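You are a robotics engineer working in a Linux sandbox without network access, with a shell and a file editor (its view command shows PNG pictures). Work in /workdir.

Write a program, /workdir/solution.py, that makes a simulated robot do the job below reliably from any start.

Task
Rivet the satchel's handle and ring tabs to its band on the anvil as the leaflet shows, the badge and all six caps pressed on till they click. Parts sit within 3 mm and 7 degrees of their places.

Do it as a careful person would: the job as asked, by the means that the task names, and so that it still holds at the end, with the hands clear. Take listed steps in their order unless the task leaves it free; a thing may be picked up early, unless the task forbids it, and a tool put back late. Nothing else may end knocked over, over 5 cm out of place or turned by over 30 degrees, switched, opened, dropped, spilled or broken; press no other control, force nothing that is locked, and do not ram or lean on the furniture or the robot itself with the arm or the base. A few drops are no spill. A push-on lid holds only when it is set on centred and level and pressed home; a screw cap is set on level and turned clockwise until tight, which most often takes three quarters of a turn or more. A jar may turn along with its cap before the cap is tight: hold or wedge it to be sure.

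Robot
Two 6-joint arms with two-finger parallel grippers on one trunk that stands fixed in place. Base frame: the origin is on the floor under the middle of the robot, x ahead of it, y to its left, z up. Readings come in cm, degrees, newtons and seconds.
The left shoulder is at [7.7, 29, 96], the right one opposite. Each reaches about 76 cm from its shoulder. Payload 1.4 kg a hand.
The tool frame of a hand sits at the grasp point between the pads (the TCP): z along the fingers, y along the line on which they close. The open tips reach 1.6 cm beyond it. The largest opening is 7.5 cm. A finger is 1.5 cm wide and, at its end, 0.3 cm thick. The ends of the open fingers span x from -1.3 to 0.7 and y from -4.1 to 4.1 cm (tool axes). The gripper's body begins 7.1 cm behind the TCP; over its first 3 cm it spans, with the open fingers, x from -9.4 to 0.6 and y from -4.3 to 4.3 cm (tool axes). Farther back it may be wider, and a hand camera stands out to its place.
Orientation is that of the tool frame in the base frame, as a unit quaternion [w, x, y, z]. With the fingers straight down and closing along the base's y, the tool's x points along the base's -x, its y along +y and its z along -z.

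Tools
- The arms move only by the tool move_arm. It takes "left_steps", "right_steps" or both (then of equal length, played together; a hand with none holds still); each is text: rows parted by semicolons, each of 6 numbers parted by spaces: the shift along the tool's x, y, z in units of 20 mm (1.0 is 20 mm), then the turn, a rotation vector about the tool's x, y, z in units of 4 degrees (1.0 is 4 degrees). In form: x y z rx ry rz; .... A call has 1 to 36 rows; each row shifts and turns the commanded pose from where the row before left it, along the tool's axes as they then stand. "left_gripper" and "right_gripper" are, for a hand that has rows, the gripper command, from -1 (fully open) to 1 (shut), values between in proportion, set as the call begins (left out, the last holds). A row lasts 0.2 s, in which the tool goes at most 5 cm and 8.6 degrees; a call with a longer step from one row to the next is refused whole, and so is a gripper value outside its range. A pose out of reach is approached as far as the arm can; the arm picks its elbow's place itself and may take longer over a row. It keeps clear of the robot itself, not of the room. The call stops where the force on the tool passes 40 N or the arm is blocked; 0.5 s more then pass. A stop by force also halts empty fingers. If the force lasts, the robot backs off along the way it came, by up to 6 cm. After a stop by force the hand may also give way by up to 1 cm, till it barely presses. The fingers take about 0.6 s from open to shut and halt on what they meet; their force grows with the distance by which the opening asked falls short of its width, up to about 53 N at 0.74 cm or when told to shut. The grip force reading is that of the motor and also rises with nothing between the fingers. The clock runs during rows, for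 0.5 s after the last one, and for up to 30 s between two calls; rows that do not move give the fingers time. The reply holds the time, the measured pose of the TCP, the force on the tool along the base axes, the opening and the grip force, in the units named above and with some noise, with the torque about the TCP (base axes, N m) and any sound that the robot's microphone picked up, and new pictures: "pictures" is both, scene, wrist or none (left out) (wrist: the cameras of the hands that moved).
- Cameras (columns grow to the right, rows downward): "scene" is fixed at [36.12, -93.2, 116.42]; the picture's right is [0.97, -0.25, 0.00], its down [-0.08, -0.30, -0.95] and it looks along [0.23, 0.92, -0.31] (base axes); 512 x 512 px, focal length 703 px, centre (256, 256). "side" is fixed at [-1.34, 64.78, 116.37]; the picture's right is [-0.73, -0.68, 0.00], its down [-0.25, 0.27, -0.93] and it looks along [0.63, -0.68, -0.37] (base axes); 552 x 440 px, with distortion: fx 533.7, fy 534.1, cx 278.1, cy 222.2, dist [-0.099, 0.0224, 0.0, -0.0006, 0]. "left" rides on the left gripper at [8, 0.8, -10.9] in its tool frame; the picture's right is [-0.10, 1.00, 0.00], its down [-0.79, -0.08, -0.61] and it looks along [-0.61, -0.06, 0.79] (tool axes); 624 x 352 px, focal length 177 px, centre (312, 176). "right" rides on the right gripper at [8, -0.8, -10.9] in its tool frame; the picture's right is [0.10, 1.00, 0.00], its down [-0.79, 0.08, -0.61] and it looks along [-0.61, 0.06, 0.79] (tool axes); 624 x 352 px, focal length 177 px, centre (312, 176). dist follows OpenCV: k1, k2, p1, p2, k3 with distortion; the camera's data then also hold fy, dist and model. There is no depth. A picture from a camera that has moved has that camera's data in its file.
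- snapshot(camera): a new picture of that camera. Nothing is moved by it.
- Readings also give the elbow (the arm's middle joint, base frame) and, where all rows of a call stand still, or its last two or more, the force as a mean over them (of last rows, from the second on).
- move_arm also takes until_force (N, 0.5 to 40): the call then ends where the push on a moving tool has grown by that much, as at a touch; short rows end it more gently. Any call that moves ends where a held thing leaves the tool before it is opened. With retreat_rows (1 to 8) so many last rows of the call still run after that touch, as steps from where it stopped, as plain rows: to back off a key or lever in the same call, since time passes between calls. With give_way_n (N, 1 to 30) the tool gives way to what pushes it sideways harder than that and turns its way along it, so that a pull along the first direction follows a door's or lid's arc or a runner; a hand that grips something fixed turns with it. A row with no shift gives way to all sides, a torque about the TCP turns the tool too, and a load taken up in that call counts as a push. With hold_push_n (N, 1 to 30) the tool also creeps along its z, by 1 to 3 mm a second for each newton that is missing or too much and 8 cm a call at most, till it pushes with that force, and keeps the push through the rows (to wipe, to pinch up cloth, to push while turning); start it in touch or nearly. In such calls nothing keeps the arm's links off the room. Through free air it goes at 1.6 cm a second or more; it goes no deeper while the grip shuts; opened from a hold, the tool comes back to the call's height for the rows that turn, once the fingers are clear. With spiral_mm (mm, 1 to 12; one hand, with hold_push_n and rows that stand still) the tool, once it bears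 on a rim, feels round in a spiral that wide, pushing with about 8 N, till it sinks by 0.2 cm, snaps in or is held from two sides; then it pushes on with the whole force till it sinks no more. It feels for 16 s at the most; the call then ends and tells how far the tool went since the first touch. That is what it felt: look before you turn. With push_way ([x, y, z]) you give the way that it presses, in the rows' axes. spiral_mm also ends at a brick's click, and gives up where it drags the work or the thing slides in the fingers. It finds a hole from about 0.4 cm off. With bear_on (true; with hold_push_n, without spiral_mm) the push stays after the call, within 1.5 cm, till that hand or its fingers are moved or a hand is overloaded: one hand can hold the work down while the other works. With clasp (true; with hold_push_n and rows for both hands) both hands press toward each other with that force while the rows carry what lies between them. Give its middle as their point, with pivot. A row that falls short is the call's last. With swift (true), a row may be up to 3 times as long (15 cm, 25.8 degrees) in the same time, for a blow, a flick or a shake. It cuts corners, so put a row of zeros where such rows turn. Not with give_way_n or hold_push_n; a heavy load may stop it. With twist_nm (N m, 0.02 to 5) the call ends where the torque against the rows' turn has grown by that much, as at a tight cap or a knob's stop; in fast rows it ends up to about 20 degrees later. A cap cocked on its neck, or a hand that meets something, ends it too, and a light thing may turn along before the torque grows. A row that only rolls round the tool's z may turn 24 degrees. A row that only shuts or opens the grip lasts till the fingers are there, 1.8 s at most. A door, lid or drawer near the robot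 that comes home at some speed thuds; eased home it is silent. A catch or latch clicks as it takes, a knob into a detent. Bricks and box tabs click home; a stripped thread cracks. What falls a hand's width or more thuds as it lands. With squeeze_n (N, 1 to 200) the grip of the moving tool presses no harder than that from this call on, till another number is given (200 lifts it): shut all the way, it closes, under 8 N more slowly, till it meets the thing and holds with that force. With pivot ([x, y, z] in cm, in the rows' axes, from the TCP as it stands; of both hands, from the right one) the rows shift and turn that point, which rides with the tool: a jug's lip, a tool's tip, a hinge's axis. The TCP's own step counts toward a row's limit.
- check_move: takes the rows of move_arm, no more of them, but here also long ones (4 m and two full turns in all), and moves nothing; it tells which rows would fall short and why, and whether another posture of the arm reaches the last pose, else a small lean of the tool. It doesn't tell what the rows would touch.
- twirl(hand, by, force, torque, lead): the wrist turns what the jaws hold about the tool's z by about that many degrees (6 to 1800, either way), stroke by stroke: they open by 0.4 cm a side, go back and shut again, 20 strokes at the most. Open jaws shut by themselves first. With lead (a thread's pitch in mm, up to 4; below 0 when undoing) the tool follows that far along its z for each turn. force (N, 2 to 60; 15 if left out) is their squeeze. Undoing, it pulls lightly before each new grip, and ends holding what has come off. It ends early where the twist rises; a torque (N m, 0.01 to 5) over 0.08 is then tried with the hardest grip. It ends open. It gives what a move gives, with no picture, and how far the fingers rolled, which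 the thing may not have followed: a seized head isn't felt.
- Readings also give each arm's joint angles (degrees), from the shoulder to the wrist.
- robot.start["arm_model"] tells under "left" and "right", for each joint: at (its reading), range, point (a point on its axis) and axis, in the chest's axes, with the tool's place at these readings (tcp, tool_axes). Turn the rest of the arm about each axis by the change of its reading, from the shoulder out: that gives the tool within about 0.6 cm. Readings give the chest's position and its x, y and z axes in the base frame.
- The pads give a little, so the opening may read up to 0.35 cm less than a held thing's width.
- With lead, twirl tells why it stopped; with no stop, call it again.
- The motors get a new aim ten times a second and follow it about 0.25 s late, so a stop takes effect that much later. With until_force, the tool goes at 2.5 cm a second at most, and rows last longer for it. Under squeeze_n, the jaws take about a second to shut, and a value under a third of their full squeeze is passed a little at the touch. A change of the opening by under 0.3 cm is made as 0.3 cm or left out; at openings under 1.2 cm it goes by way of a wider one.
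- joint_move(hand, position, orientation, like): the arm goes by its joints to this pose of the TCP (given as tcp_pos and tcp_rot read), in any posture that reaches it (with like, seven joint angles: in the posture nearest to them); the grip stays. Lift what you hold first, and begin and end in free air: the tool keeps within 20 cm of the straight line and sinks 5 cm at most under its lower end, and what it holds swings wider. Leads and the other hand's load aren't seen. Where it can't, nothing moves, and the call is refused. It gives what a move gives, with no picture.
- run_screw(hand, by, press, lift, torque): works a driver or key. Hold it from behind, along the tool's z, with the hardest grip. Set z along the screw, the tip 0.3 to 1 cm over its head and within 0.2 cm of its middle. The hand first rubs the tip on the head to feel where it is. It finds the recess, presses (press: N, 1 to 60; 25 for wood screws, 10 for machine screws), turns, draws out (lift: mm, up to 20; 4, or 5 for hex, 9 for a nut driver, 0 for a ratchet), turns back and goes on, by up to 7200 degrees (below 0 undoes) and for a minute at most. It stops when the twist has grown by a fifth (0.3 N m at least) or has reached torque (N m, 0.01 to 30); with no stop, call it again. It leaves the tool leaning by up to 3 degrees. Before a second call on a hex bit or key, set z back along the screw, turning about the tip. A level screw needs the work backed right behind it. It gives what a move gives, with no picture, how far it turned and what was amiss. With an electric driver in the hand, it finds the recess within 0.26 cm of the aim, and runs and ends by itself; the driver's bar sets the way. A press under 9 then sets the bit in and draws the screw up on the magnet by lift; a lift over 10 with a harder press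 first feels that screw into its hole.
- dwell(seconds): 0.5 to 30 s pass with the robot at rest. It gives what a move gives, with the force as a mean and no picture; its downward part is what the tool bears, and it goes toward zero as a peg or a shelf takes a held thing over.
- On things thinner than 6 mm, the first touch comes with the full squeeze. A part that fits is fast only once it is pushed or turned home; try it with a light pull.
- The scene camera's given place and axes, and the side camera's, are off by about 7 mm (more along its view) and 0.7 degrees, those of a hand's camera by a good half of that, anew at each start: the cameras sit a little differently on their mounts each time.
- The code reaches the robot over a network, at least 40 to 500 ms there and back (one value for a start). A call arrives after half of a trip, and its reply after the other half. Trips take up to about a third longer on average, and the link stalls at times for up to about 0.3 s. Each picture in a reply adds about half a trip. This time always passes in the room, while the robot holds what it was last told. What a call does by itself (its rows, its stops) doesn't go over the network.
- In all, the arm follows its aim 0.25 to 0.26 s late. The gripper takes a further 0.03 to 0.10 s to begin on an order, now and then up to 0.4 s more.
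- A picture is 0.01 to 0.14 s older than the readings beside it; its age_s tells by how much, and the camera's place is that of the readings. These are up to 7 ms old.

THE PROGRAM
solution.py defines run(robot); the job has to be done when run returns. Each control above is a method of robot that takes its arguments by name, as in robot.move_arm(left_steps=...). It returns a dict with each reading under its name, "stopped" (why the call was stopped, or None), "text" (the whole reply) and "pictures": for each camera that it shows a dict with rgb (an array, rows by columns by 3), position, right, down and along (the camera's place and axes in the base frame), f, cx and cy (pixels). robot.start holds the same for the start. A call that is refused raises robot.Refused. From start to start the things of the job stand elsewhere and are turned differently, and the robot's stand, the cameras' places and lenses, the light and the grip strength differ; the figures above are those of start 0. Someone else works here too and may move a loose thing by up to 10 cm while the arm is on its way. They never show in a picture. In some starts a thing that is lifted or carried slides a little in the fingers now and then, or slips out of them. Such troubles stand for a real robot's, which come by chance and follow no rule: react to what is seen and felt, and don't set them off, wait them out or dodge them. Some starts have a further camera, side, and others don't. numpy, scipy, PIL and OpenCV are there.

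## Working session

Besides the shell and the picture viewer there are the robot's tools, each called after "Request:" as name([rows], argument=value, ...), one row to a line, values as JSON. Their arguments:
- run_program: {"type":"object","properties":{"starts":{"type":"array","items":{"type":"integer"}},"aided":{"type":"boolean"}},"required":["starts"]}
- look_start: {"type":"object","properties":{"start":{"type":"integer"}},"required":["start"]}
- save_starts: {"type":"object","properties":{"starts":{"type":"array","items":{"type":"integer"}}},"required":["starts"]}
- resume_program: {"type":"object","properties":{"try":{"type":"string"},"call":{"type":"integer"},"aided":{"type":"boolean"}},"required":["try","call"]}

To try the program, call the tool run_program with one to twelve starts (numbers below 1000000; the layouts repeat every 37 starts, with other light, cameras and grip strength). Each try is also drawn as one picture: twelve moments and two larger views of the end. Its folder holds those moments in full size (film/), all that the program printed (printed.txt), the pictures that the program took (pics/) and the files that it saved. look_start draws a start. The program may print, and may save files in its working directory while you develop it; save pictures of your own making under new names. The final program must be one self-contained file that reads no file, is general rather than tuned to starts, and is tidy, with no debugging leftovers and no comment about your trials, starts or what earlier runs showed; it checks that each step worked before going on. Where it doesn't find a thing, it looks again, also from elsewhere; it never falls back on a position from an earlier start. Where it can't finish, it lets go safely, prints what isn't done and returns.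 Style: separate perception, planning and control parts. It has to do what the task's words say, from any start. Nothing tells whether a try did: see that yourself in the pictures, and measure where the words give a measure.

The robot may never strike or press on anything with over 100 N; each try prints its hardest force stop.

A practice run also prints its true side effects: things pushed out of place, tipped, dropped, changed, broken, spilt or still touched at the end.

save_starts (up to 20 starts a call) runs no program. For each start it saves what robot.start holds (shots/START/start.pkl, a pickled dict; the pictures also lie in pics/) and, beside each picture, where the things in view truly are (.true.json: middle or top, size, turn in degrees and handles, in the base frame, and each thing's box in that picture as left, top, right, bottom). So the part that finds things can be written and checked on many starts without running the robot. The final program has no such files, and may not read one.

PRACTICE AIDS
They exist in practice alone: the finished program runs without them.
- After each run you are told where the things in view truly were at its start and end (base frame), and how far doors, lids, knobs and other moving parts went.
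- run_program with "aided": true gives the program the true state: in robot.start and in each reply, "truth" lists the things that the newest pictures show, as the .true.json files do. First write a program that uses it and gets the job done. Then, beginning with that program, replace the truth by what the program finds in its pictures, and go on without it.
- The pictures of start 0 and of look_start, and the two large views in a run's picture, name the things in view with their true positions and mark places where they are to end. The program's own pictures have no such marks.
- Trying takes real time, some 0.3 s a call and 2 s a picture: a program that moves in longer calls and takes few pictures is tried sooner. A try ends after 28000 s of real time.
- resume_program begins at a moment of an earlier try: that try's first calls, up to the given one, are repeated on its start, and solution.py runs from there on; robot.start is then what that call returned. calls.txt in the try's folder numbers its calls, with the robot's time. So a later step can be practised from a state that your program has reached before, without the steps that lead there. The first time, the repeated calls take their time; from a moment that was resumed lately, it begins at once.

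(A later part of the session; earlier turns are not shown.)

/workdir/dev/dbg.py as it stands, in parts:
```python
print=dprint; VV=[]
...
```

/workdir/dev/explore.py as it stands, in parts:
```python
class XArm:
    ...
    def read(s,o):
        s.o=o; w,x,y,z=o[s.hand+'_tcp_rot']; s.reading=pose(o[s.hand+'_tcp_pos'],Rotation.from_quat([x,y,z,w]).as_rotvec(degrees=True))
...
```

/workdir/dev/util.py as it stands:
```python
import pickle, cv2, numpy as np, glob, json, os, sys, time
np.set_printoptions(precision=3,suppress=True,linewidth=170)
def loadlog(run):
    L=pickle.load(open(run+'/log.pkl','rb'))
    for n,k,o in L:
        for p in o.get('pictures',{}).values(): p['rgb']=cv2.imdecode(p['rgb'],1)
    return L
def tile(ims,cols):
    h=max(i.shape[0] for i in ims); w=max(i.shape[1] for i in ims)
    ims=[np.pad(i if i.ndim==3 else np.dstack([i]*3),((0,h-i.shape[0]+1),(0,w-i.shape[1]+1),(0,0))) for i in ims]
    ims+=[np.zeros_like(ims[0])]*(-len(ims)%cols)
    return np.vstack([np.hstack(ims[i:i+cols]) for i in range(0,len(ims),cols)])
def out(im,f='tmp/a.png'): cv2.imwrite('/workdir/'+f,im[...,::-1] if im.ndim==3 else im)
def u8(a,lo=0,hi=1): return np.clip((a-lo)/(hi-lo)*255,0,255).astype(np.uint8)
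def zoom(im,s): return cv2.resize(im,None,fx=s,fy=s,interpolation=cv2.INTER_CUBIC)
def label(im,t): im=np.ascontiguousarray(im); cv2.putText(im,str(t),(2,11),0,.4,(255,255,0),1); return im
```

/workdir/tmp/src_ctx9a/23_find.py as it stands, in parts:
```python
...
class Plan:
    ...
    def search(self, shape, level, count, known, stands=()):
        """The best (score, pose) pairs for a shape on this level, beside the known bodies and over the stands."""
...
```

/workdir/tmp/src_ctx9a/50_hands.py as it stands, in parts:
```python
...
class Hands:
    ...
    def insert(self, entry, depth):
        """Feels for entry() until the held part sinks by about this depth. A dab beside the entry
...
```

```bash
cd /workdir && cat src/21_shapes.py src/23_find.py
```

```text
LIGHT, DARK, GOLD, RED, ANY = ("grey", 1), ("grey", -1), ("brass", 1), ("red", 1), ("rgb", 0)


class Piece:
    """A convex piece of a shape. Its look names a channel and whether it is high (1), low (-1)
    or just different (0) inside the outline; a piece with no look only hides things."""

    def __init__(self, corners, look=None, solid=True):
        self.corners, self.look = np.array(corners, float), look
        self.planes = np.unique(ConvexHull(self.corners).equations.round(6), axis=0) if solid else None

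    def crossed(self, origin, points, margin):
        """How far along each sight line (1 is at the point) it enters the piece; inf if never."""
        gap = -(self.planes[:, :3] @ origin + self.planes[:, 3] - margin)
        rate = (points - origin) @ self.planes[:, :3].T
        share = gap / np.where(abs(rate) < 1e-9, 1e-9, rate)
        enter = np.where(rate <= -1e-9, share, 0).max(1)
        return np.where(enter < np.where(rate > -1e-9, share, np.inf).min(1), enter, np.inf)


def prism(outline, *levels):
    return np.vstack([np.c_[outline, np.full(len(outline), level)] for level in levels])


def circle(radius, x=0.0, y=0.0, count=16):
    angles = np.arange(count) * 2 * np.pi / count
    return np.c_[np.cos(angles), np.sin(angles)] * radius + [x, y]


def rectangle(half_length, half_width, corner=0.0):
    signs = np.array([(1, 1), (-1, 1), (-1, -1), (1, -1)])
    centres = signs * [half_length - corner, half_width - corner]
    return np.vstack([circle(corner, *centre, count=16 if corner else 1) for centre in centres])


def turned(*profile):
    """The corners of a round piece, from (radius, height) pairs."""
    return np.vstack([prism(circle(radius), level) for radius, level in profile])


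def outer_frame(view, body):
    return view.fingers @ body.pose if body.holder is view.eye else body.pose


def hidden(view, points, blockers, margin=0.0):
    """Which of the points lie behind one of the bodies."""
    result, origin = np.zeros(len(points), bool), view.camera[:3, 3]
    for blocker in blockers:
        if blocker.holder in (None, view.eye):
            result |= blocker.shape.hides(outer_frame(view, blocker), origin, points, margin)
    return result


def outline_samples(view, body, blockers=(), spacing=2.0):
    """Yields each look with the visible points of its outlines, their pixels and outward normals."""
    placed = outer_frame(view, body)
    to_camera = inverse(view.camera) @ placed
    origin = inverse(to_camera)[:3, 3]
    margin = 1.0 / view.scale(placed[:3, 3])
    blockers = [blocker for blocker in blockers if blocker is not body]
    for piece in body.shape.pieces:
        seen = apply(to_camera, piece.corners)
        if piece.look is None or seen[:, 2].min() < 1.5:
            continue
        order = hull(view.pixels(seen))
        corners, seen = piece.corners[order], seen[order]
        sides = np.roll(view.pixels(seen), -1, 0) - view.pixels(seen)
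        lengths = np.maximum(norm(sides), 1e-6)
        count = int(np.clip(lengths.sum() / spacing, 10, 700))
        run = (np.arange(count) + 0.5) / count * lengths.sum()
        side = np.searchsorted(np.cumsum(lengths), run)
        after = (side + 1) % len(corners)
        share = 1 - (np.cumsum(lengths)[side] - run) / lengths[side]
        share = share * seen[side, 2] / (share * seen[side, 2] + (1 - share) * seen[after, 2])
        points = corners[side] + share[:, None] * (corners[after] - corners[side])
        normals = unit(sides[side])[:, ::-1] * [1, -1]
        pixels = view.pixels(apply(to_camera, points))
        keep = np.all([sample(view.clear, pixels + step * normals, cv2.INTER_NEAREST) for step in (-2, 2)], 0)
        if piece.look == GOLD and norm(placed[:3, 3] - view.fingers[:3, 3]) < 6:
            hand = Body(gripper(round(view.opening, 1), False), view.fingers)
            beside = (pixels + step * normals for step in (-0.5, 1.8))
            depths = apply(to_camera, points)[:, 2:] + 0.3
            keep = ~np.any([hidden(view, view.camera[:3, 3] + view.rays(spots) * depths, [hand], 0.03)
                            for spots in beside], 0)
        for other in body.shape.solids:
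            if other is not piece and keep.any():
                if other.look == piece.look and piece.planes is not None:
                    keep &= np.isinf(other.crossed(origin, points, 0.5 * margin))
                else:
                    keep &= other.crossed(origin, points, -0.02) > 0.995
        if keep.any():
            nearer = points + 0.4 * unit(origin - points)
            keep &= ~hidden(view, apply(placed, nearer), blockers, min(margin, 0.12))
        if keep.any():
            yield piece.look, points[keep], pixels[keep], normals[keep]


def contrast(look, inside, outside):
    """How strongly pairs of samples of a channel show an outline with this look."""
    sign = look[1]
    return np.maximum(sign * (inside - outside), 0) if sign else norm(inside - outside) / np.sqrt(3)


def trace(view, body, reach=2.0, blockers=(), noise=0.6):
    """Finds the body's outlines within about reach pixels of where its pose puts them."""
    steps = np.arange(-np.ceil(reach + 2.5), np.ceil(reach + 2.5) + 0.1, 0.5)
    found = [(np.zeros((0, 3)), np.zeros((0, 2)), np.zeros((0, 2)), np.zeros(0))]
    for look, points, pixels, normals in outline_samples(view, body, blockers):
        spots = pixels[:, None] + steps[:, None] * normals[:, None]
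        sideways = normals[:, None, ::-1] * [0.7, -0.7]
        profile = sum(view.values(look[0], spots + k * sideways) for k in (-1, 0, 1)) / 3
        change = contrast(look, profile[:, :-3], profile[:, 3:])
        offsets = (steps[:-3] + steps[3:]) / 2
        peak = np.argmax(change * np.exp(-0.5 * (offsets / reach) ** 2) * (abs(offsets) <= reach + 0.5), 1)
        near = abs(offsets - offsets[peak, None]) <= 1.6
        strength = np.max(change * near, 1) + 1e-6
        weight = np.maximum(change - 0.5 * strength[:, None], 0) * near + 1e-9
        shift = weight @ offsets / weight.sum(1)
        found.append((points, normals, pixels + shift[:, None] * normals,
                      np.where(strength > 0.04, noise * np.hypot(1, 0.08 / strength), np.inf)))
    return Sighting(view, body, *map(np.concatenate, zip(*found)))


def match_of(sightings):
    """The share of the outlines that was found where the body's pose puts them."""
    return sum(sighting.hits().sum() for sighting in sightings) / max(sum(len(s.points) for s in sightings), 8)


def least_match(sightings, body):
    """As match_of, but of the outlines that fix the body along its x or its y, whichever do worse."""
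    weights = np.vstack([(sighting.linearise()[2][:, :3] @ body.pose[:3, :2]) ** 2 for sighting in sightings])
    hits = np.concatenate([sighting.hits() for sighting in sightings])
    return np.min(hits @ weights / np.maximum(weights.sum(0), 1e-9))


def edge_points(corners, spacing=0.3):
    """Points along the edges of a convex piece."""
    solid = ConvexHull(corners)
    points = [corners[solid.vertices]]
    for face, (triangle, neighbours) in enumerate(zip(solid.simplices, solid.neighbors)):
        for opposite, other in enumerate(neighbours):
            if face < other and solid.equations[face, :3] @ solid.equations[other, :3] < 0.999:
                start, end = corners[np.delete(triangle, opposite)]
                points.append(np.linspace(start, end, int(norm(end - start) / spacing) + 2)[1:-1])
    points = np.vstack(points)
    return points[np.unique((points / (0.7 * spacing)).round(), axis=0, return_index=True)[1]]


class Shape:
    """The convex pieces of a kind of thing, in its own frame."""

    def __init__(self, name, pieces):
        self.name, self.pieces = name, pieces
        self.solids = [piece for piece in pieces if piece.planes is not None]
        self.corners = np.vstack([piece.corners for piece in pieces])
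        self.outermost = self.corners[ConvexHull(self.corners).vertices]
        self.middle = (self.corners.min(0) + self.corners.max(0)) / 2
        self.radius = norm(self.corners - self.middle).max()
        self.edges = np.vstack([edge_points(piece.corners) for piece in self.solids])

    def hides(self, placed, origin, points, margin):
        """Which of the points lie behind the shape at this pose, as seen from the origin."""
        start, ends = apply(inverse(placed), origin), apply(inverse(placed), points)
        if norm(np.cross(unit(ends - start), self.middle - start)).min() > self.radius + margin:
            return np.zeros(len(points), bool)
        return np.any([piece.crossed(start, ends, margin) < 1 for piece in self.solids], 0)

    def distance(self, points):
        """Roughly how far the nearest of the points is from the shape; below zero inside it."""
        points = points[np.all((points > self.corners.min(0) - 1.5) & (points < self.corners.max(0) + 1.5), 1)]
        return min((points @ piece.planes[:, :3].T + piece.planes[:, 3]).max(1).min(initial=1.5)
                   for piece in self.solids)


def holes(places, radius, level, look):
    return [Piece(prism(circle(radius, x), level), look, solid=False) for x in places]


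def tube(path, radii, look):
    """A bent tube along a path in the x-z plane."""
    normals = unit(np.gradient(path, axis=0, edge_order=2)) @ [[0, 0, 1], [-1, 0, 0]]
    rings = [(x, 0, z) + circle(radius, count=12) @ [Y, normal]
             for (x, z), normal, radius in zip(path, normals, radii)]
    return [Piece(np.vstack(pair), look) for pair in zip(rings, rings[1:])]


def ramp(values, low, high):
    return np.clip((values - low) / (high - low), 0, 1)


# How much colours, given by their channels, look like a material, from 0 to 1.
MATERIALS = {
    "light": lambda c: ramp(c("grey"), 0, 1.1),
    "gold": lambda c: ramp(c("gold"), 0.08, 0.3),
    "brown": lambda c: ramp(c("gold"), -0.04, -0.15) * ramp(c("grey"), 0.75, 0.55) * ramp(c("red"), 0.03, 0.1),
    "orange": lambda c: ramp(c("red"), 0.16, 0.22) * ramp(c("grey"), 0.45, 0.65),
    "wood": lambda c: ramp(abs(c("red") - 0.13), 0.1, 0.04) * ramp(c("gold"), -0.15, -0.05),
    "green": lambda c: ramp(c("red"), 0.0, -0.12) * ramp(c("gold"), 0.05, 0.2),
    "grey": lambda c: ramp(abs(c("red")), 0.07, 0.03) * ramp(c("grey"), 0.5, 0.75),
}


class Plan:
    """Looks down on the table: the views are laid out on a level of the bench, in cells of a fixed size."""

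    def __init__(self, views, bench, screens=(), cell=0.2, low=(-27, -38), high=(30, 54)):
        self.views, self.bench, self.screens, self.cell, self.mosaics = views, bench, screens, cell, {}
        self.grid = np.stack(np.meshgrid(*(np.arange(a, b, cell) for a, b in zip(low, high))), -1)

    def mosaic(self, material, height):
        """How much each cell looks like the material. Near views count most, and those hardly in
        which a screen may hide the cell."""
        if (material, height) not in self.mosaics:
            points = apply(self.bench, np.dstack([self.grid, np.full(self.grid.shape[:2], height)]))
            total = weights = 0
            for view in self.views:
                pixels, trust = view.project(points), np.full_like(view.clear, 30)
                for body in self.screens:
                    for piece in body.shape.solids:
                        fill(trust, view.project(apply(body.pose, piece.corners)))
                weight = sample(view.clear * trust, pixels, cv2.INTER_NEAREST) * norm(points - view.camera[:3, 3]) ** -3.0
                total = total + weight * MATERIALS[material](functools.partial(channel, view.values("rgb", pixels)))
                weights = weights + weight
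            self.mosaics[material, height] = (total / np.maximum(weights, 1e-9)).astype(np.float32)
        return self.mosaics[material, height]

    def kernel(self, yaw, inside, reach):
        """A patch turned by yaw that averages over the cells where inside(along, across) holds."""
        ticks = np.arange(-int(reach / self.cell), int(reach / self.cell) + 1) * self.cell
        turned = (ticks + 1j * ticks[:, None]) * np.exp(-1j * np.radians(yaw))
        patch = inside(turned.real, turned.imag).astype(np.float32)
        return patch / patch.sum()

    def search(self, shape, level, count, known, stands=()):
        """The best (score, pose) pairs for a shape on this level, beside the known bodies and over the stands."""
        terms, yaws, reach = PATTERNS[shape]
        best, best_yaws = -np.inf, 0
        for yaw in yaws:
            scores = sum(weight * cv2.filter2D(self.mosaic(material, level + height), -1, self.kernel(yaw, inside, reach),
                                               borderType=cv2.BORDER_REPLICATE) for weight, material, height, inside in terms)
            best, best_yaws = np.maximum(best, scores), np.where(scores > best, yaw, best_yaws)
        taken = np.zeros(self.grid.shape[:2], np.uint8)
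        for body in known:
            for piece in body.shape.solids:
                corners = apply(inverse(self.bench) @ body.pose, piece.corners)
                fill(taken, (corners[:, :2] - self.grid[0, 0]) / self.cell)
        best, found = best - cv2.dilate(taken, np.ones((9, 9))), []
        for stand in stands:
            best -= norm(self.grid - apply(inverse(self.bench), stand.place)[:2]) > stand.shape.radius
        for _ in range(count):
            cell = np.unravel_index(best.argmax(), best.shape)
            found.append((best[cell], self.bench @ pose((*self.grid[cell], level), best_yaws[cell] * Z)))
            best[norm(self.grid - self.grid[cell]) < 2.5] = -np.inf
        return found


def box(half_length, half_width, x=0.0, y=0.0):
    return lambda along, across: (abs(along - x) < half_length) & (abs(across - y) < half_width)


def rim(inner, outer):
    return lambda along, across: box(*outer)(along, across) & ~box(*inner)(along, across)


def mirrored(inside):
    return lambda along, across: inside(abs(along), abs(across))


def round_posts(inner, outer):
    def inside(along, across):
        distance = np.hypot(abs(along[..., None] - POST_PLACES).min(-1), across)
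        return (inner <= distance) & (distance < outer)
    return inside


# What each kind of thing looks like from above: its terms, each a weight, a material, a height
# and a region; the yaws at which it may stand; and how far the terms reach.
PATTERNS = {
    ANVIL: ([(1, "light", 2.6, box(13.5, 0.9)), (-2, "light", 0.8, rim((14.2, 1.3), (15, 2.9))),
             (1, "light", 0.8, rim((15.3, 3.3), (16.3, 4.3)))], np.arange(20, 161, 2), 17),
    BLOCK: ([(1, "wood", 1.2, box(5.8, 7.8)), (-1, "wood", 1.2, rim((6.3, 8.3), (8, 10)))], np.arange(0, 180, 3), 13),
    BAND: ([(1, "orange", 0.3, box(14, 1.8)), (-1, "orange", 0.3, rim((14.4, 2.2), (15.6, 3.2)))],
           np.arange(-90, 90, 2), 16),
    STRIP: ([(-1, "light", 0.15, round_posts(0, 0.25)), (1, "light", 0.15, round_posts(0.45, 1.0)),
             (0.4, "grey", 0.15, box(13, 1.2)), (-0.3, "grey", 0.15, mirrored(box(8, 0.3, 0, 1.9)))],
            np.arange(-90, 90, 1.5), 14),
    HANDLE: ([(0.7, "brown", 0.3, mirrored(box(2.2, 1.0, 8.2))), (0.3, "brown", 4.6, box(2, 0.6)),
              (-0.7, "brown", 0.3, mirrored(lambda a, b: (a > 7) & rim((10.9, 1.5), (11.8, 2.4))(a, b)))],
             np.arange(0, 180, 3), 12.5),
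    TAB: ([(0.6, "brown", 0.3, box(0.9, 0.9, 0.1)), (0.3, "gold", 2.7, box(0.2, 0.7, 1.6)),
           (0.3, "gold", 1.4, lambda a, b: box(0.2, 0.2, 1.6, 1.35)(a, abs(b))),
           (-0.6, "brown", 0.3, lambda a, b: (a < 0.8) & rim((1.2, 1.3), (1.8, 1.9))(a, b))], np.arange(0, 360, 10), 2.7),
    BADGE: ([(0.5, "green", 0.75, box(0.55, 0.25)), (0.5, "gold", 0.6, mirrored(box(0.3, 0.35, 1.4))),
             (-0.5, "gold", 0.6, rim((2.1, 1.1), (2.5, 1.7)))], np.arange(0, 180, 7.5), 3.1),
}


def refine(body, views, blockers=(), reaches=(3, 2, 1.5)):
    """Fits the body's pose to its outlines; returns the share of them that was found in place."""
    for reach in reaches:
        sightings = [trace(view, body, reach, blockers) for view in views]
        adjust(sightings, [body], tolerance=reach / 2.5)
    return match_of(sightings)


def refine_from(starts, body, views, blockers, spread, enough=0.75):
    """Fits the body's pose from each of the starts until one matches well; keeps the best."""
    best = (-1, None)
    for start in starts:
        body.pose = start
        body.expect(spread)
        best = max(best, (refine(body, views, blockers, (4, 3, 2, 1.5, 1.5)), body.pose), key=lambda pair: pair[0])
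        if best[0] > enough:
            break
    body.pose = best[1]
    return best[0]


def likely_poses(body, views, blockers, poses, axes, count=3):
    """Yields those of the poses, each shifted by up to 1.2 cm along two axes, that suit the views best."""
    shifts = np.array(list(itertools.product(np.arange(-12, 13) / 10, repeat=2))) @ axes
    scores, shown = np.zeros((2, len(poses), len(shifts)))
    for view in views:
        placed = outer_frame(view, body)
        inward = inverse(view.camera) @ placed @ inverse(body.pose)
        offsets = shifts @ inward[:3, :3].T
        for look, points, _, normals in outline_samples(view, body, blockers, spacing=2 + body.shape.radius / 4):
            steps = normals * np.maximum(0.06 * view.scale(apply(placed, points)), 1)[:, None]
            for k, each in enumerate(poses):
                pixels = view.pixels(apply(inward @ each, points) + offsets[:, None])
                inside, outside = view.values(look[0], pixels - steps), view.values(look[0], pixels + steps)
                clear = sample(view.clear, pixels, cv2.INTER_NEAREST)
                scores[k] += np.sum(np.sqrt(ramp(contrast(look, inside, outside), 0.02, 0.3)) * clear, 1)
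                shown[k] += clear.sum(1)
    scores = scores / np.maximum(shown, 0.7 * shown.max() + 1) - 0.03 * norm(shifts)
    for _ in range(count):
        k, j = np.unravel_index(scores.argmax(), scores.shape)
        scores[max(k - 2, 0):k + 3, norm(shifts - shifts[j]) < 0.35] = -np.inf
        yield shifted(poses[k], shifts[j])


def refit(body, match_at, poses, axes, views, blockers, doubt):
    """Fits the body's pose from where it was, or from a likely pose if that matches better by
    more than the doubt; returns the match."""
    start = body.pose
    fits = [(match_at(start), body.pose)]
    if fits[0][0] < 1 - doubt:
        body.pose = start
        fits += [(match_at(each), body.pose) for each in list(likely_poses(body, views[:2], blockers, poses, axes))]
    match, body.pose = max(fits, key=lambda fit: fit[0] + doubt * (fit is fits[0]))
    body.fits = [round(float(f[0]), 2) for f in fits]  #D
    return match


def refind(body, views, blockers):
    """Fits the pose of a standing part anew, also if it has been nudged; returns how well that matches."""
    spins = body.shape in ROUND and tilt_of(body.pose) % 140 < 40
    sweep = 0 if spins else min(50 / body.shape.radius, 20)

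    def match_at(start):
        body.pose = start
        body.expect((0.15, 0.15, 0.02, 0, 0, sweep / 6))
        match = refine(body, views, blockers, (4, 3, 2, 1.5))
        return min(match, 0.2 + least_match([trace(view, body, 1.5, blockers) for view in views], body))

    poses = [nudged(body.pose, np.r_[0 * Z, turn * Z]) for turn in np.unique(np.linspace(-sweep, sweep, 15))]
    return refit(body, match_at, poses, np.array([X, Y]), views, blockers, 0.1)


def track(body, view, blockers):
    """Fits the pose of a held part, also if it has slid between the fingers; returns how well that matches."""
    def match_at(start):
        body.pose = start
        body.expect((0.1, 0.03, 0.06, 1, 2, 0) if body.shape in ROUND else (0.1, 0.03, 0.08, 0.5, 0.7, 0.5))
        return refine(body, [view], blockers, (3, 2, 1.5))

    pivot = pose((0.2, 0, FINGER_END - 0.5))
    turns = np.linspace(-1, 1, 21) * min(130 / body.shape.radius, 30) * (body.shape not in ROUND)
    poses = [pivot @ pose(turn=turn * Y) @ inverse(pivot) @ body.pose for turn in np.unique(turns)]
    return refit(body, match_at, poses, np.array([X, Z]), [view], blockers, 0.3 if body.shape.radius < 2.2 else 0.08)


def best_views(views, place, blockers, count, radius=0.55):
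    """The views that show most of a small thing at this place, and largest."""
    probes = place + radius * np.array([X, -X, Y, -Y, Z, 0 * Z])
    merits = [np.mean(view.shows(probes) & ~hidden(view, probes, blockers)) ** 3 * view.scale(place)
              if view.shows(place) else 0 for view in views]
    return [views[i] for i in np.argsort(merits)[::-1][:count] if merits[i] > 0.3 * max(merits)]


def gold_match(body, views):
    """How well a gold body's silhouette explains the gold round it, from 1 down."""
    misfit = total = 1e-6
    bores = []
    for view in views:
        middle = apply(body.pose, body.shape.middle)
        half = int(1.25 * view.scale(middle) * norm(view.rays(view.project(middle))) + 3)
        corner = np.round(view.project(middle)) - half
        drawn = np.zeros((8 * half, 8 * half), np.uint8)
        for piece in body.shape.solids:
            fill(drawn, (view.project(apply(body.pose, piece.corners)) - corner + 0.5) * 4 - 0.5, 255)
        drawn = cv2.resize(drawn.astype(np.float32) / 255, None, None, 0.25, 0.25, cv2.INTER_AREA)
        drawn = cv2.GaussianBlur(drawn, (0, 0), 0.8)
        pixels = np.dstack(np.meshgrid(*[np.arange(2 * half)] * 2)) + corner
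        usable = sample(view.clear, pixels) * (cv2.dilate(drawn, np.ones((5, 5))) > 0.02)
        gold = np.clip((view.values("gold", pixels) - 0.05) / 0.38, 0, 1)
        misfit, total = misfit + np.sum(usable * (gold - drawn) ** 2), total + np.sum(usable * drawn ** 2)
        if body.shape is CAP and unit(view.camera[:3, 3] - body.place) @ body.pose[:3, 2] < -0.4:
            face = apply(body.pose, np.vstack([prism(circle(0.44), 0), prism(circle(0.06), 0)]))
            ring, bore = view.values("grey", view.project(face)).reshape(2, -1).mean(1)
            bores.append(0.4 * ((ring - bore) / max(ring, 0.1) - 0.12))
    return 1 - misfit / total + np.sum(bores) / len(views)


# Each way that a post or cap can rest: the turn of its axis from upright, the height of its
# origin, and the point of its axis that looks like its middle.
RESTS = [(POST, 0, 0.0, 0.45), (POST, 106, 0.53, 0.5), (CAP, 0, 0.0, 0.45), (CAP, 90, 0.6, 0.45),
         (CAP, 180, 0.95, 0.45)]


def identify(place, level, views, blockers, rests=RESTS):
    """The post or cap, resting on this level, that best explains the gold at this place."""
    best = (-np.inf, None)
    for shape, tilt, height, middle in rests:
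        options = []
        for yaw in np.arange(0, 360, 22.5) if tilt % 180 else [0]:
            guess = pose(turn=yaw * Z) @ pose(turn=tilt * Y)
            guess[:3, 3] = *(place - middle * guess[:3, 2])[:2], level + height
            options.append(Body(shape, guess, (1, 1, 0.03, 0, 0, 20 * (tilt % 180 > 0))))
        body = max(options, key=lambda option: gold_match(option, views))
        refine(body, views, blockers, (2, 1.5, 1.5))
        best = max(best, (gold_match(body, views) - 0.015 * (tilt > 0), body), key=lambda pair: pair[0])
    return best


def reidentify(body, views, blockers):
    """What a post or cap turns out to be in these views, and how well that explains them."""
    level = apply(body.pose, body.shape.corners)[:, 2].min()
    return identify(triangulate(views, np.r_[apply(body.pose, 0.45 * Z)[:2], level + 0.45]), level, views, blockers)


def level_at(place, supports):
    """The height of the top of whatever lies under this place."""
    level = TABLE
    for body in supports:
        inward = inverse(body.pose)
        for piece in body.shape.solids:
            start, end = apply(inward, [(*place[:2], TABLE + 10), (*place[:2], TABLE)])
            level = max(level, TABLE + 10 * (1 - piece.crossed(start, end[None], 0)[0]))
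    return TABLE + ANVIL_PLATE if abs(level - TABLE - 0.58) < 0.05 else level


def find_rivets(views, supports, blockers, known):
    """The posts and caps that the views show besides the known ones, the surest first."""
    spots = [(view, pixel) for view in views for pixel in gold_spots(view)]
    spots.sort(key=lambda spot: -spot[0].scale(spot[0].on_level(spot[1], TABLE)))
    found, tried = {}, [apply(body.pose, body.shape.middle) for body in known]
    for view, pixel in spots:
        if any(norm(view.project(place) - pixel) < 0.7 * view.scale(place) for place in tried):
            continue
        best = (0.17, None, None, None)
        for height in np.arange(0, 3.6, 0.4):
            level = level_at(view.on_level(pixel, TABLE + height + 0.45), supports)
            if abs(level - TABLE - height) < 0.21:
                place = view.on_level(pixel, level + 0.45)
                seeing = best_views(views, place, blockers, 6)
                golds = [other.values("gold", other.project(place)) for other in seeing]
                if len(seeing) > 1 and np.percentile(golds, 30) > best[0]:
                    best = (np.percentile(golds, 30), place, level, seeing)
        _, place, level, seeing = best
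        if place is not None:
            place = triangulate(seeing, place)
            tried.append(place)
            score, body = identify(place, level, seeing, blockers)
            if score > 0.6 and all(norm(body.place - other.place) > 0.7 for other in (*found, *known)):
                found[body] = score
    print('rivets', [(b.shape.name, b.place.round(1), round(tilt_of(b.pose)), round(float(q), 2)) for b, q in found.items()])  #D
    return sorted(found, key=found.get, reverse=True)


def triangulate(views, place):
    """Moves a place on its level to the middle of the gold that the views show round it."""
    ticks = np.linspace(-0.8, 0.8, 17)
    around = np.dstack([*np.meshgrid(ticks, ticks), np.zeros((17, 17))]).reshape(-1, 3)
    for _ in range(2):
        gold = np.mean([np.clip(view.values("gold", view.project(place + around)), 0, 0.4)
                        for view in views], 0)
        weight = np.maximum(gold - 0.5 * gold.max(), 0) + 1e-9
        place = place + weight @ around / weight.sum()
    return place
```

```bash
cd /workdir && cat > tmp/lg.py <<'EOF'
import sys,re
d,lo,hi,hand=sys.argv[1],int(sys.argv[2]),int(sys.argv[3]),sys.argv[4]
T=open('/workdir/runs/%s/log.txt'%d).read().split('## ')[1:]
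for t in T:
    n=int(t.split()[0])
    if lo<=n<=hi:
        L=t.split('\n'); g=lambda k:next((l.split(':',1)[1].strip() for l in L if l.startswith(k)),'')
        print(L[0][:90],'|',g('time_s'),g(hand+'_tcp_pos'),g(hand+'_ft_force'),g(hand+'_grip_width'),g(hand+'_grasp_force'),[l[:100] for l in L[1:] if l and not l.startswith(('left','right','chest','time','stops so'))])
EOF
python3 tmp/lg.py 042_start21 143 152 left; grep -n "shut w 0.9[6-9] of 0.36" runs/04[02]_start*/dev.txt; cat dev/asm.py | head -30
```

```text
143 check_move {}  |      ['every row is in reach']
144 move_arm {'left_gripper': 0.52, 'pictures': 'wrist'}  | 822.4 [30.42, -8.49, 79.25] [-0.6, -0.4, 0.2] 1.79 0.0 []
145 move_arm {}  | 824.5 [30.46, -8.5, 78.15] [-0.4, 1.0, -0.2] 1.79 0.1 []
146 move_arm {'pictures': 'wrist'}  | 825.9 [30.57, -8.65, 77.43] [0.1, 0.0, 0.3] 1.79 0.0 []
147 move_arm {}  | 827.8 [30.57, -8.67, 76.77] [-0.5, -1.1, 0.1] 1.79 0.1 []
148 move_arm {}  | 829.2 [30.56, -8.64, 76.22] [0.2, 0.2, -0.5] 1.79 0.1 []
149 move_arm {'squeeze_n': 30, 'left_gripper': 1.0, 'pictures': 'wrist'}  | 831.8 [30.52, -8.61, 75.94] [1.3, -1.5, 0.3] 0.99 32.1 []
150 move_arm {'squeeze_n': 200, 'left_gripper': 0.52}  | 833.5 [30.51, -8.62, 75.94] [0.2, 0.0, 0.6] 1.79 0.1 []
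151 move_arm {}  | 836.0 [30.37, -8.33, 78.49] [0.0, -1.2, 0.5] 1.79 0.0 []
152 check_move {}  |      ['every row is in reach']
runs/040_start0/dev.txt:21: shut w 0.97 of 0.36 []
runs/040_start16/dev.txt:123: shut w 0.98 of 0.36 []
runs/042_start1/dev.txt:113: shut w 0.97 of 0.36 []
runs/042_start2/dev.txt:184: shut w 0.96 of 0.36 []
runs/042_start21/dev.txt:62: shut w 0.99 of 0.36 []
runs/042_start8/dev.txt:263: shut w 0.97 of 0.36 []
runs/042_start8/dev.txt:388: shut w 0.97 of 0.36 []
runs/042_start8/dev.txt:498: shut w 0.96 of 0.36 []
runs/042_start9/dev.txt:60: shut w 0.96 of 0.36 []
import sys; exec(open('/workdir/dev/off.py').read())
d='/workdir/runs/'+sys.argv[1]; lo,hi=int(sys.argv[2]),int(sys.argv[3]); names=sys.argv[4].split(',') if len(sys.argv)>4 else ['band']; last=None
for f in sorted(glob.glob(d+'/v/*.pkl')):
    n=int(f[-8:-4])
    if not lo<=n<=hi: continue
    S=load(f); T=[t for t in S['truth'] or [] if any(m in t['name'] for m in names)]
    s=' | '.join('%s %s y%d t%d'%(t['name'][-5:],t['centre'],t['yaw'],t['tilt']) for t in T)
    if s!=last: print(n,s)
    last=s
```

```bash
cd /workdir && cat > tmp/lg2.py <<'EOF'
import sys,re,glob,numpy as np
for d in sorted(glob.glob('/workdir/runs/04[02]_start*')):
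    T=open(d+'/log.txt').read().split('## ')[1:]; prev=None; o=[]
    for t in T:
        L=t.split('\n'); g=lambda k:next((l.split(':',1)[1].strip() for l in L if l.startswith(k)),'')
        if 'move_arm' not in L[0]: continue
        m=re.search(r"'(left|right)_gripper': 1.0",L[0])
        if m and 'squeeze_n\': 30' in L[0]:
            h=m.group(1); a=np.array(eval(prev(h+'_tcp_pos'))); b=np.array(eval(g(h+'_tcp_pos'))); w=float(g(h+'_grip_width'))
            if float(prev(h+'_grip_width'))<1.9: o.append('%s%s:%.2f(%.2f)w%.2f%s'%(h[0],L[0].split()[0],a[2],b[2]-a[2],w,'***' if w>.9 else ''))
        prev=(lambda L:lambda k:next((l.split(':',1)[1].strip() for l in L if l.startswith(k)),''))(L)
    print(d[-11:],' '.join(o[:9]))
EOF
python3 tmp/lg2.py
```

```text
/040_start0 l79:76.48(-0.20)w0.97*** l142:76.65(-0.18)w0.31 r165:76.02(-0.13)w0.32 r184:76.08(-0.08)w0.32 r217:75.70(0.20)w0.31 r238:76.34(-0.20)w0.32 r307:76.61(-0.12)w0.31
/040_start1 l76:76.54(0.00)w0.33 l96:78.67(-0.03)w0.33 r121:76.85(-0.02)w0.30 l194:77.21(0.00)w0.29 r220:75.81(0.01)w0.33 l240:77.71(-0.11)w0.33 l267:78.45(-0.06)w0.30
040_start13 l75:76.86(-0.03)w0.31 l93:76.45(0.02)w0.31 r112:76.10(-0.05)w0.31 l137:76.42(-0.25)w0.31 r156:76.00(-0.03)w0.31 r193:76.48(0.00)w0.31 l539:76.87(0.09)w0.31 r562:77.30(0.02)w0.34
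040_start16 l87:76.34(-0.02)w0.31 l110:76.32(-0.19)w0.31 l147:77.05(-0.12)w0.31 r178:75.97(-0.09)w0.31 r197:75.88(-0.11)w0.98*** r227:77.44(-0.04)w0.31 r260:75.91(0.02)w0.31
/040_start2 l75:76.65(-0.09)w0.31 l121:76.52(-0.07)w0.31 l139:77.75(-0.15)w0.31 r166:75.77(-0.03)w0.31 r192:76.20(0.01)w0.31 l243:76.85(-0.10)w0.31 l589:77.60(0.00)w0.34 l612:78.09(-0.03)w0.31
040_start25 l71:75.99(0.01)w0.30 r91:76.10(-0.20)w0.30 l114:75.74(0.08)w0.30 r138:76.19(0.01)w0.30
/040_start3 l66:76.28(-0.14)w0.32 l125:76.25(-0.18)w0.32 l144:76.21(-0.13)w0.32 r172:77.39(-0.05)w0.32 r198:76.13(0.19)w0.32 l218:76.03(-0.06)w0.32 l412:77.35(-0.12)w0.32 r441:76.95(0.07)w0.35
040_start31 l200:76.30(0.02)w0.31 l222:76.20(0.09)w0.31 l240:76.19(-0.05)w0.31 r266:76.27(-0.12)w0.31 r283:76.09(-0.06)w0.31
/040_start4 l114:76.16(-0.02)w0.30 r135:75.99(-0.09)w0.30 r155:77.14(-0.14)w0.33 r182:76.16(-0.10)w0.30 r209:76.00(0.16)w0.33 r228:76.08(0.03)w0.33
/040_start5 l130:76.16(0.01)w0.33 l149:76.14(-0.11)w0.31 l172:76.34(0.06)w0.31 r198:76.14(-0.03)w0.31 r218:76.37(-0.17)w0.31 r240:76.05(0.04)w0.33
/040_start8 l75:76.10(-0.07)w0.33 l94:75.98(-0.07)w0.31 l113:76.02(-0.11)w0.31 r139:75.84(-0.05)w0.33 r165:76.45(0.01)w0.33 l184:77.06(-0.10)w0.30 l542:76.98(-0.08)w0.34 l565:77.12(-0.08)w0.34
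/040_start9 l72:76.24(-0.11)w0.32 l92:76.19(-0.11)w0.31 l110:76.35(-0.14)w0.31 r138:75.95(-0.11)w0.32 r158:76.37(-0.05)w0.32 r179:77.18(0.03)w0.30 l294:76.90(-0.11)w0.32 r319:77.34(-0.02)w0.32
/042_start0 l83:76.51(-0.05)w0.31 r102:76.08(-0.11)w0.32 r127:76.27(-0.01)w0.32 r154:75.73(-0.08)w0.31 r179:76.21(-0.07)w0.32 r349:76.22(-0.13)w0.31 l540:79.05(-0.11)w0.32 l569:79.23(-0.05)w0.32 l597:79.07(-0.21)w0.31
/042_start1 l205:76.42(-0.09)w0.97*** l328:76.58(0.03)w0.31 l348:76.48(-0.07)w0.31 r372:76.65(0.16)w0.30 r440:76.84(0.01)w0.33 r512:76.87(-0.15)w0.33 r581:76.78(-0.03)w0.33 r655:76.75(-0.01)w0.33 r723:76.89(-0.16)w0.33
042_start16 l76:76.61(-0.11)w0.31 l107:76.39(-0.13)w0.31 r126:76.19(0.03)w0.31 l154:79.12(0.01)w0.31 l171:79.12(-0.15)w0.31 r205:76.05(0.19)w0.31 r226:76.04(-0.01)w0.31 l245:77.74(-0.22)w0.31 l492:77.87(-0.26)w0.31
/042_start2 l119:76.47(-0.14)w0.31 l140:76.48(-0.11)w0.31 l170:77.72(0.25)w0.31 r195:75.86(-0.06)w0.31 r217:76.11(-0.03)w0.31 r281:76.07(-0.19)w0.96*** r308:76.25(-0.14)w0.31 r368:76.09(0.00)w0.31
042_start21 l149:76.22(-0.28)w0.99*** l260:76.29(-0.04)w0.30 l281:76.27(-0.09)w0.30 r301:76.36(-0.12)w0.30 l339:78.78(0.01)w0.30 l356:78.91(-0.11)w0.30 l406:78.74(-0.16)w0.30 r438:76.07(-0.04)w0.30 l523:78.64(-0.32)w0.30
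042_start25 l138:75.97(-0.04)w0.30 l191:76.13(0.02)w0.30 r212:76.06(-0.01)w0.30 r229:76.38(0.07)w0.30 r255:76.46(-0.10)w0.30 r276:76.44(-0.39)w0.00 r373:76.48(-0.19)w0.30 r395:76.42(-0.04)w0.30 r423:78.70(-0.23)w0.30
/042_start3 l67:76.21(0.01)w0.32 l85:76.35(-0.19)w0.32 l118:76.27(0.00)w0.32 r147:76.17(-0.10)w0.32 r168:77.35(-0.12)w0.32 l186:76.03(-0.08)w0.32 l382:77.24(-0.02)w0.32 r406:77.10(-0.10)w0.32
042_start31 l164:76.16(-0.03)w0.31 l195:76.35(-0.14)w0.31 l245:76.30(-0.20)w0.31 l292:76.45(-0.09)w0.31 r322:76.25(-0.13)w0.31 l344:76.08(0.09)w0.31 r820:76.88(-0.04)w0.31
/042_start4 l167:76.15(-0.08)w0.30 r188:76.13(-0.26)w0.30 r206:75.86(-0.04)w0.30 l240:78.67(-0.20)w0.33 r265:77.02(-0.03)w0.33 r284:76.02(-0.10)w0.30 r312:76.36(-0.09)w0.33 l362:78.69(-0.04)w0.30 r390:78.48(-0.08)w0.33
/042_start5 l64:76.31(-0.28)w0.33 l83:76.10(-0.09)w0.31 l105:76.35(-0.07)w0.31 r135:76.13(0.02)w0.31 r171:76.48(-0.12)w0.31 r196:76.06(-0.11)w0.33
/042_start8 l190:76.10(-0.09)w0.33 l321:75.93(-0.10)w0.33 l338:75.97(-0.06)w0.31 r364:75.82(-0.13)w0.97*** l484:78.35(0.01)w0.33 r510:75.69(-0.08)w0.97*** r644:75.79(-0.11)w0.96*** r751:75.76(0.02)w0.33 r785:76.49(0.00)w0.33
/042_start9 l149:76.18(-0.05)w0.31 l167:76.20(-0.25)w0.96*** l260:76.15(-0.04)w0.31 l278:76.31(-0.05)w0.31 r305:75.88(0.00)w0.32 r326:76.21(0.06)w0.32 r347:77.30(-0.22)w0.31 l550:76.83(0.27)w0.32 r576:77.35(-0.25)w0.34
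```

```bash
cd /workdir && ls runs/042_start21/pics | sed -n '1,400p' | grep png | tr '\n' ' ' | cut -c1-1500; python3 - <<'EOF'
import cv2,numpy as np
L=[]
for d,n,h in (('042_start21',149,'left'),('042_start21',260,'left'),('042_start8',364,'right'),('042_start8',751,'right'),('042_start9',167,'left'),('042_start9',260,'left')):
    im=cv2.imread('/workdir/runs/%s/pics/%03d_%s.png'%(d,n,h))
    if im is None: print('no',d,n); continue
    L.append(cv2.resize(im[130:220,267:357],None,None,5,5,cv2.INTER_CUBIC))
cv2.imwrite('/workdir/tmp/a.png',np.vstack([np.hstack(L[::2]),np.hstack(L[1::2])]))
EOF
```

```text
000_left.png 000_right.png 000_scene.png 000_side.png 002_right.png 004_right.png 005_right.png 007_right.png 008_right.png 010_right.png 011_right.png 013_right.png 014_right.png 016_right.png 019_left.png 020_left.png 022_left.png 023_left.png 025_left.png 026_left.png 028_left.png 029_left.png 031_left.png 032_left.png 036_left.png 041_left.png 043_left.png 046_left.png 048_left.png 051_left.png 053_left.png 056_left.png 058_left.png 061_left.png 065_right.png 067_right.png 070_right.png 074_right.png 076_right.png 080_right.png 083_right.png 085_right.png 089_right.png 091_right.png 093_right.png 097_left.png 101_right.png 103_right.png 105_right.png 109_right.png 111_right.png 115_left.png 118_left.png 120_left.png 123_right.png 128_left.png 130_left.png 132_left.png 135_left.png 138_left.png 140_left.png 144_right.png 146_right.png 148_right.png 151_right.png 154_right.png 156_right.png 157_right.png 159_right.png 160_right.png 161_right.png 162_right.png 163_right.png 164_right.png 165_right.png 166_right.png 167_right.png 170_left.png 171_left.png 172_left.png 173_left.png 174_left.png 175_left.png 176_left.png 177_left.png 178_left.png 179_left.png 182_left.png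 184_left.png 188_left.png 192_left.png 195_left.png 197_left.png 199_left.png 203_left.png 205_left.png 207_left.png 209_left.png 212_right.png 215_right.png 217_right.png 220_left.png 223_left.png 226_right.png 228_right.png 231_right.png 233_right.png 235_right.png 237_right.png 240_right.png 242_right.png 2
no 042_start21 149
no 042_start21 260
no 042_start8 751
no 042_start9 167
no 042_start9 260[ WARN:0@0.009] global loadsave.cpp:275 findDecoder imread_('/workdir/runs/042_start21/pics/149_left.png'): can't open/read file: check file path/integrity
[ WARN:0@0.009] global loadsave.cpp:275 findDecoder imread_('/workdir/runs/042_start21/pics/260_left.png'): can't open/read file: check file path/integrity
[ WARN:0@0.023] global loadsave.cpp:275 findDecoder imread_('/workdir/runs/042_start8/pics/751_right.png'): can't open/read file: check file path/integrity
[ WARN:0@0.024] global loadsave.cpp:275 findDecoder imread_('/workdir/runs/042_start9/pics/167_left.png'): can't open/read file: check file path/integrity
[ WARN:0@0.024] global loadsave.cpp:275 findDecoder imread_('/workdir/runs/042_start9/pics/260_left.png'): can't open/read file: check file path/integrity
Traceback (most recent call last):
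  File "<stdin>", line 7, in <module>
ValueError: need at least one array to concatenate
```

```bash
cd /workdir && cat >> dev/util.py <<'EOF'
def pic(d,n,h):
    import re
    k=sum(1 for l in open('/workdir/runs/%s/log.txt'%d) if l.startswith('## ') and 'check_move' not in l and int(l.split()[1])<=n)
    return cv2.imread('/workdir/runs/%s/pics/%03d_%s.png'%(d,k,h))
EOF
python3 - <<'EOF'
import sys; sys.path.insert(0,'/workdir/dev')
from util import *
L=[]
for d,n,h in (('042_start21',149,'left'),('042_start21',260,'left'),('042_start8',364,'right'),('042_start8',751,'right'),('042_start9',167,'left'),('042_start9',260,'left')):
    im=pic(d,n,h)
    if im is None: print('no',d,n); continue
    L.append(cv2.resize(im[130:220,267:357],None,None,5,5,cv2.INTER_CUBIC))
cv2.imwrite('/workdir/tmp/a.png',np.vstack([np.hstack(L[::2]),np.hstack(L[1::2])]))
EOF
```

```text
no 042_start21 149
no 042_start8 364
no 042_start8 751
no 042_start9 260[ WARN:0@0.018] global loadsave.cpp:275 findDecoder imread_('/workdir/runs/042_start21/pics/105_left.png'): can't open/read file: check file path/integrity
[ WARN:0@0.032] global loadsave.cpp:275 findDecoder imread_('/workdir/runs/042_start8/pics/265_right.png'): can't open/read file: check file path/integrity
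[ WARN:0@0.033] global loadsave.cpp:275 findDecoder imread_('/workdir/runs/042_start8/pics/534_right.png'): can't open/read file: check file path/integrity
[ WARN:0@0.047] global loadsave.cpp:275 findDecoder imread_('/workdir/runs/042_start9/pics/187_left.png'): can't open/read file: check file path/integrity
```

View /workdir/tmp/a.png

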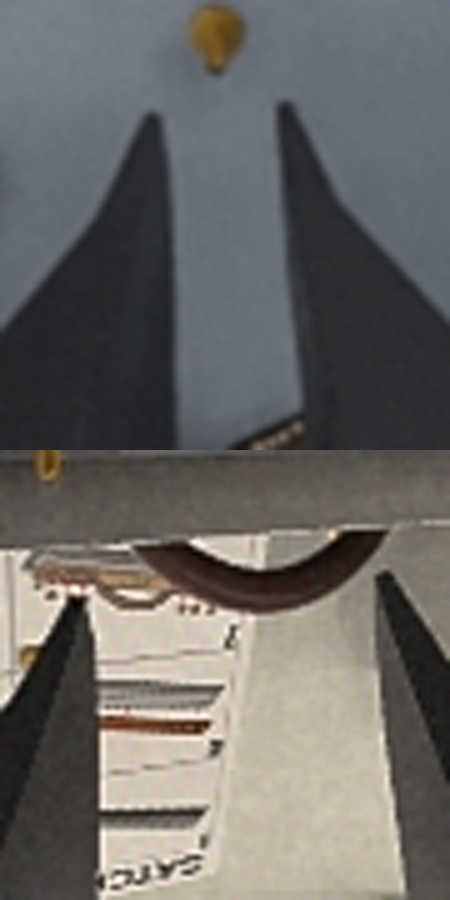

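```bash
cd /workdir && grep -n "82[0-9]\.\|83[0-9]\." runs/042_start21/calls.txt | cut -c1-160; head -5 runs/042_start21/calls.txt | cut -c1-200
```

```text
144:144 822.4 s move_arm
145:145 824.5 s move_arm
146:146 825.9 s move_arm
147:147 827.8 s move_arm
148:148 829.2 s move_arm
149:149 831.8 s move_arm
150:150 833.5 s move_arm
151:151 836.0 s move_arm
152:152 836.2 s check_move
376:376 1821.5 s move_arm
377:377 1822.7 s move_arm
378:378 1823.9 s move_arm
379:379 1825.5 s move_arm
380:380 1829.1 s move_arm
381:381 1833.7 s move_arm
382:382 1838.1 s move_arm
729:729 2820.7 s move_arm
730:730 2822.0 s move_arm
731:731 2823.9 s move_arm
732:732 2827.4 s move_arm
733:733 2831.9 s move_arm
734:734 2836.0 s move_arm
1 4.4 s move_arm
2 7.5 s move_arm
3 10.9 s move_arm
4 14.1 s move_arm
5 18.2 s move_arm
```

```bash
cd /workdir && python3 - <<'EOF'
import re
s=open('/workdir/dev/util.py').read(); s=s[:s.index('def pic(d,n,h)')]
s+='''def pic(d,n,h):
    k=sum(1 for l in open('/workdir/runs/%s/log.txt'%d) if l.startswith('## ') and 'pictures' in l and int(l.split()[1])<=n)
    F=sorted(glob.glob('/workdir/runs/%s/pics/*.png'%d)); F=[f for f in F if '/000_' not in f]
    return cv2.imread(F[k-1])
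'''
open('/workdir/dev/util.py','w').write(s)
import sys; sys.path.insert(0,'/workdir/dev')
from util import *
L=[]
for d,n,h in (('042_start21',149,'left'),('042_start21',260,'left'),('042_start8',364,'right'),('042_start8',751,'right'),('042_start9',167,'left'),('042_start9',260,'left')):
    im=pic(d,n,h)
    L.append(cv2.resize(im[130:220,267:357],None,None,5,5,cv2.INTER_CUBIC))
cv2.imwrite('/workdir/tmp/a.png',np.vstack([np.hstack(L[::2]),np.hstack(L[1::2])]))
EOF
```

```text
(no output)
```

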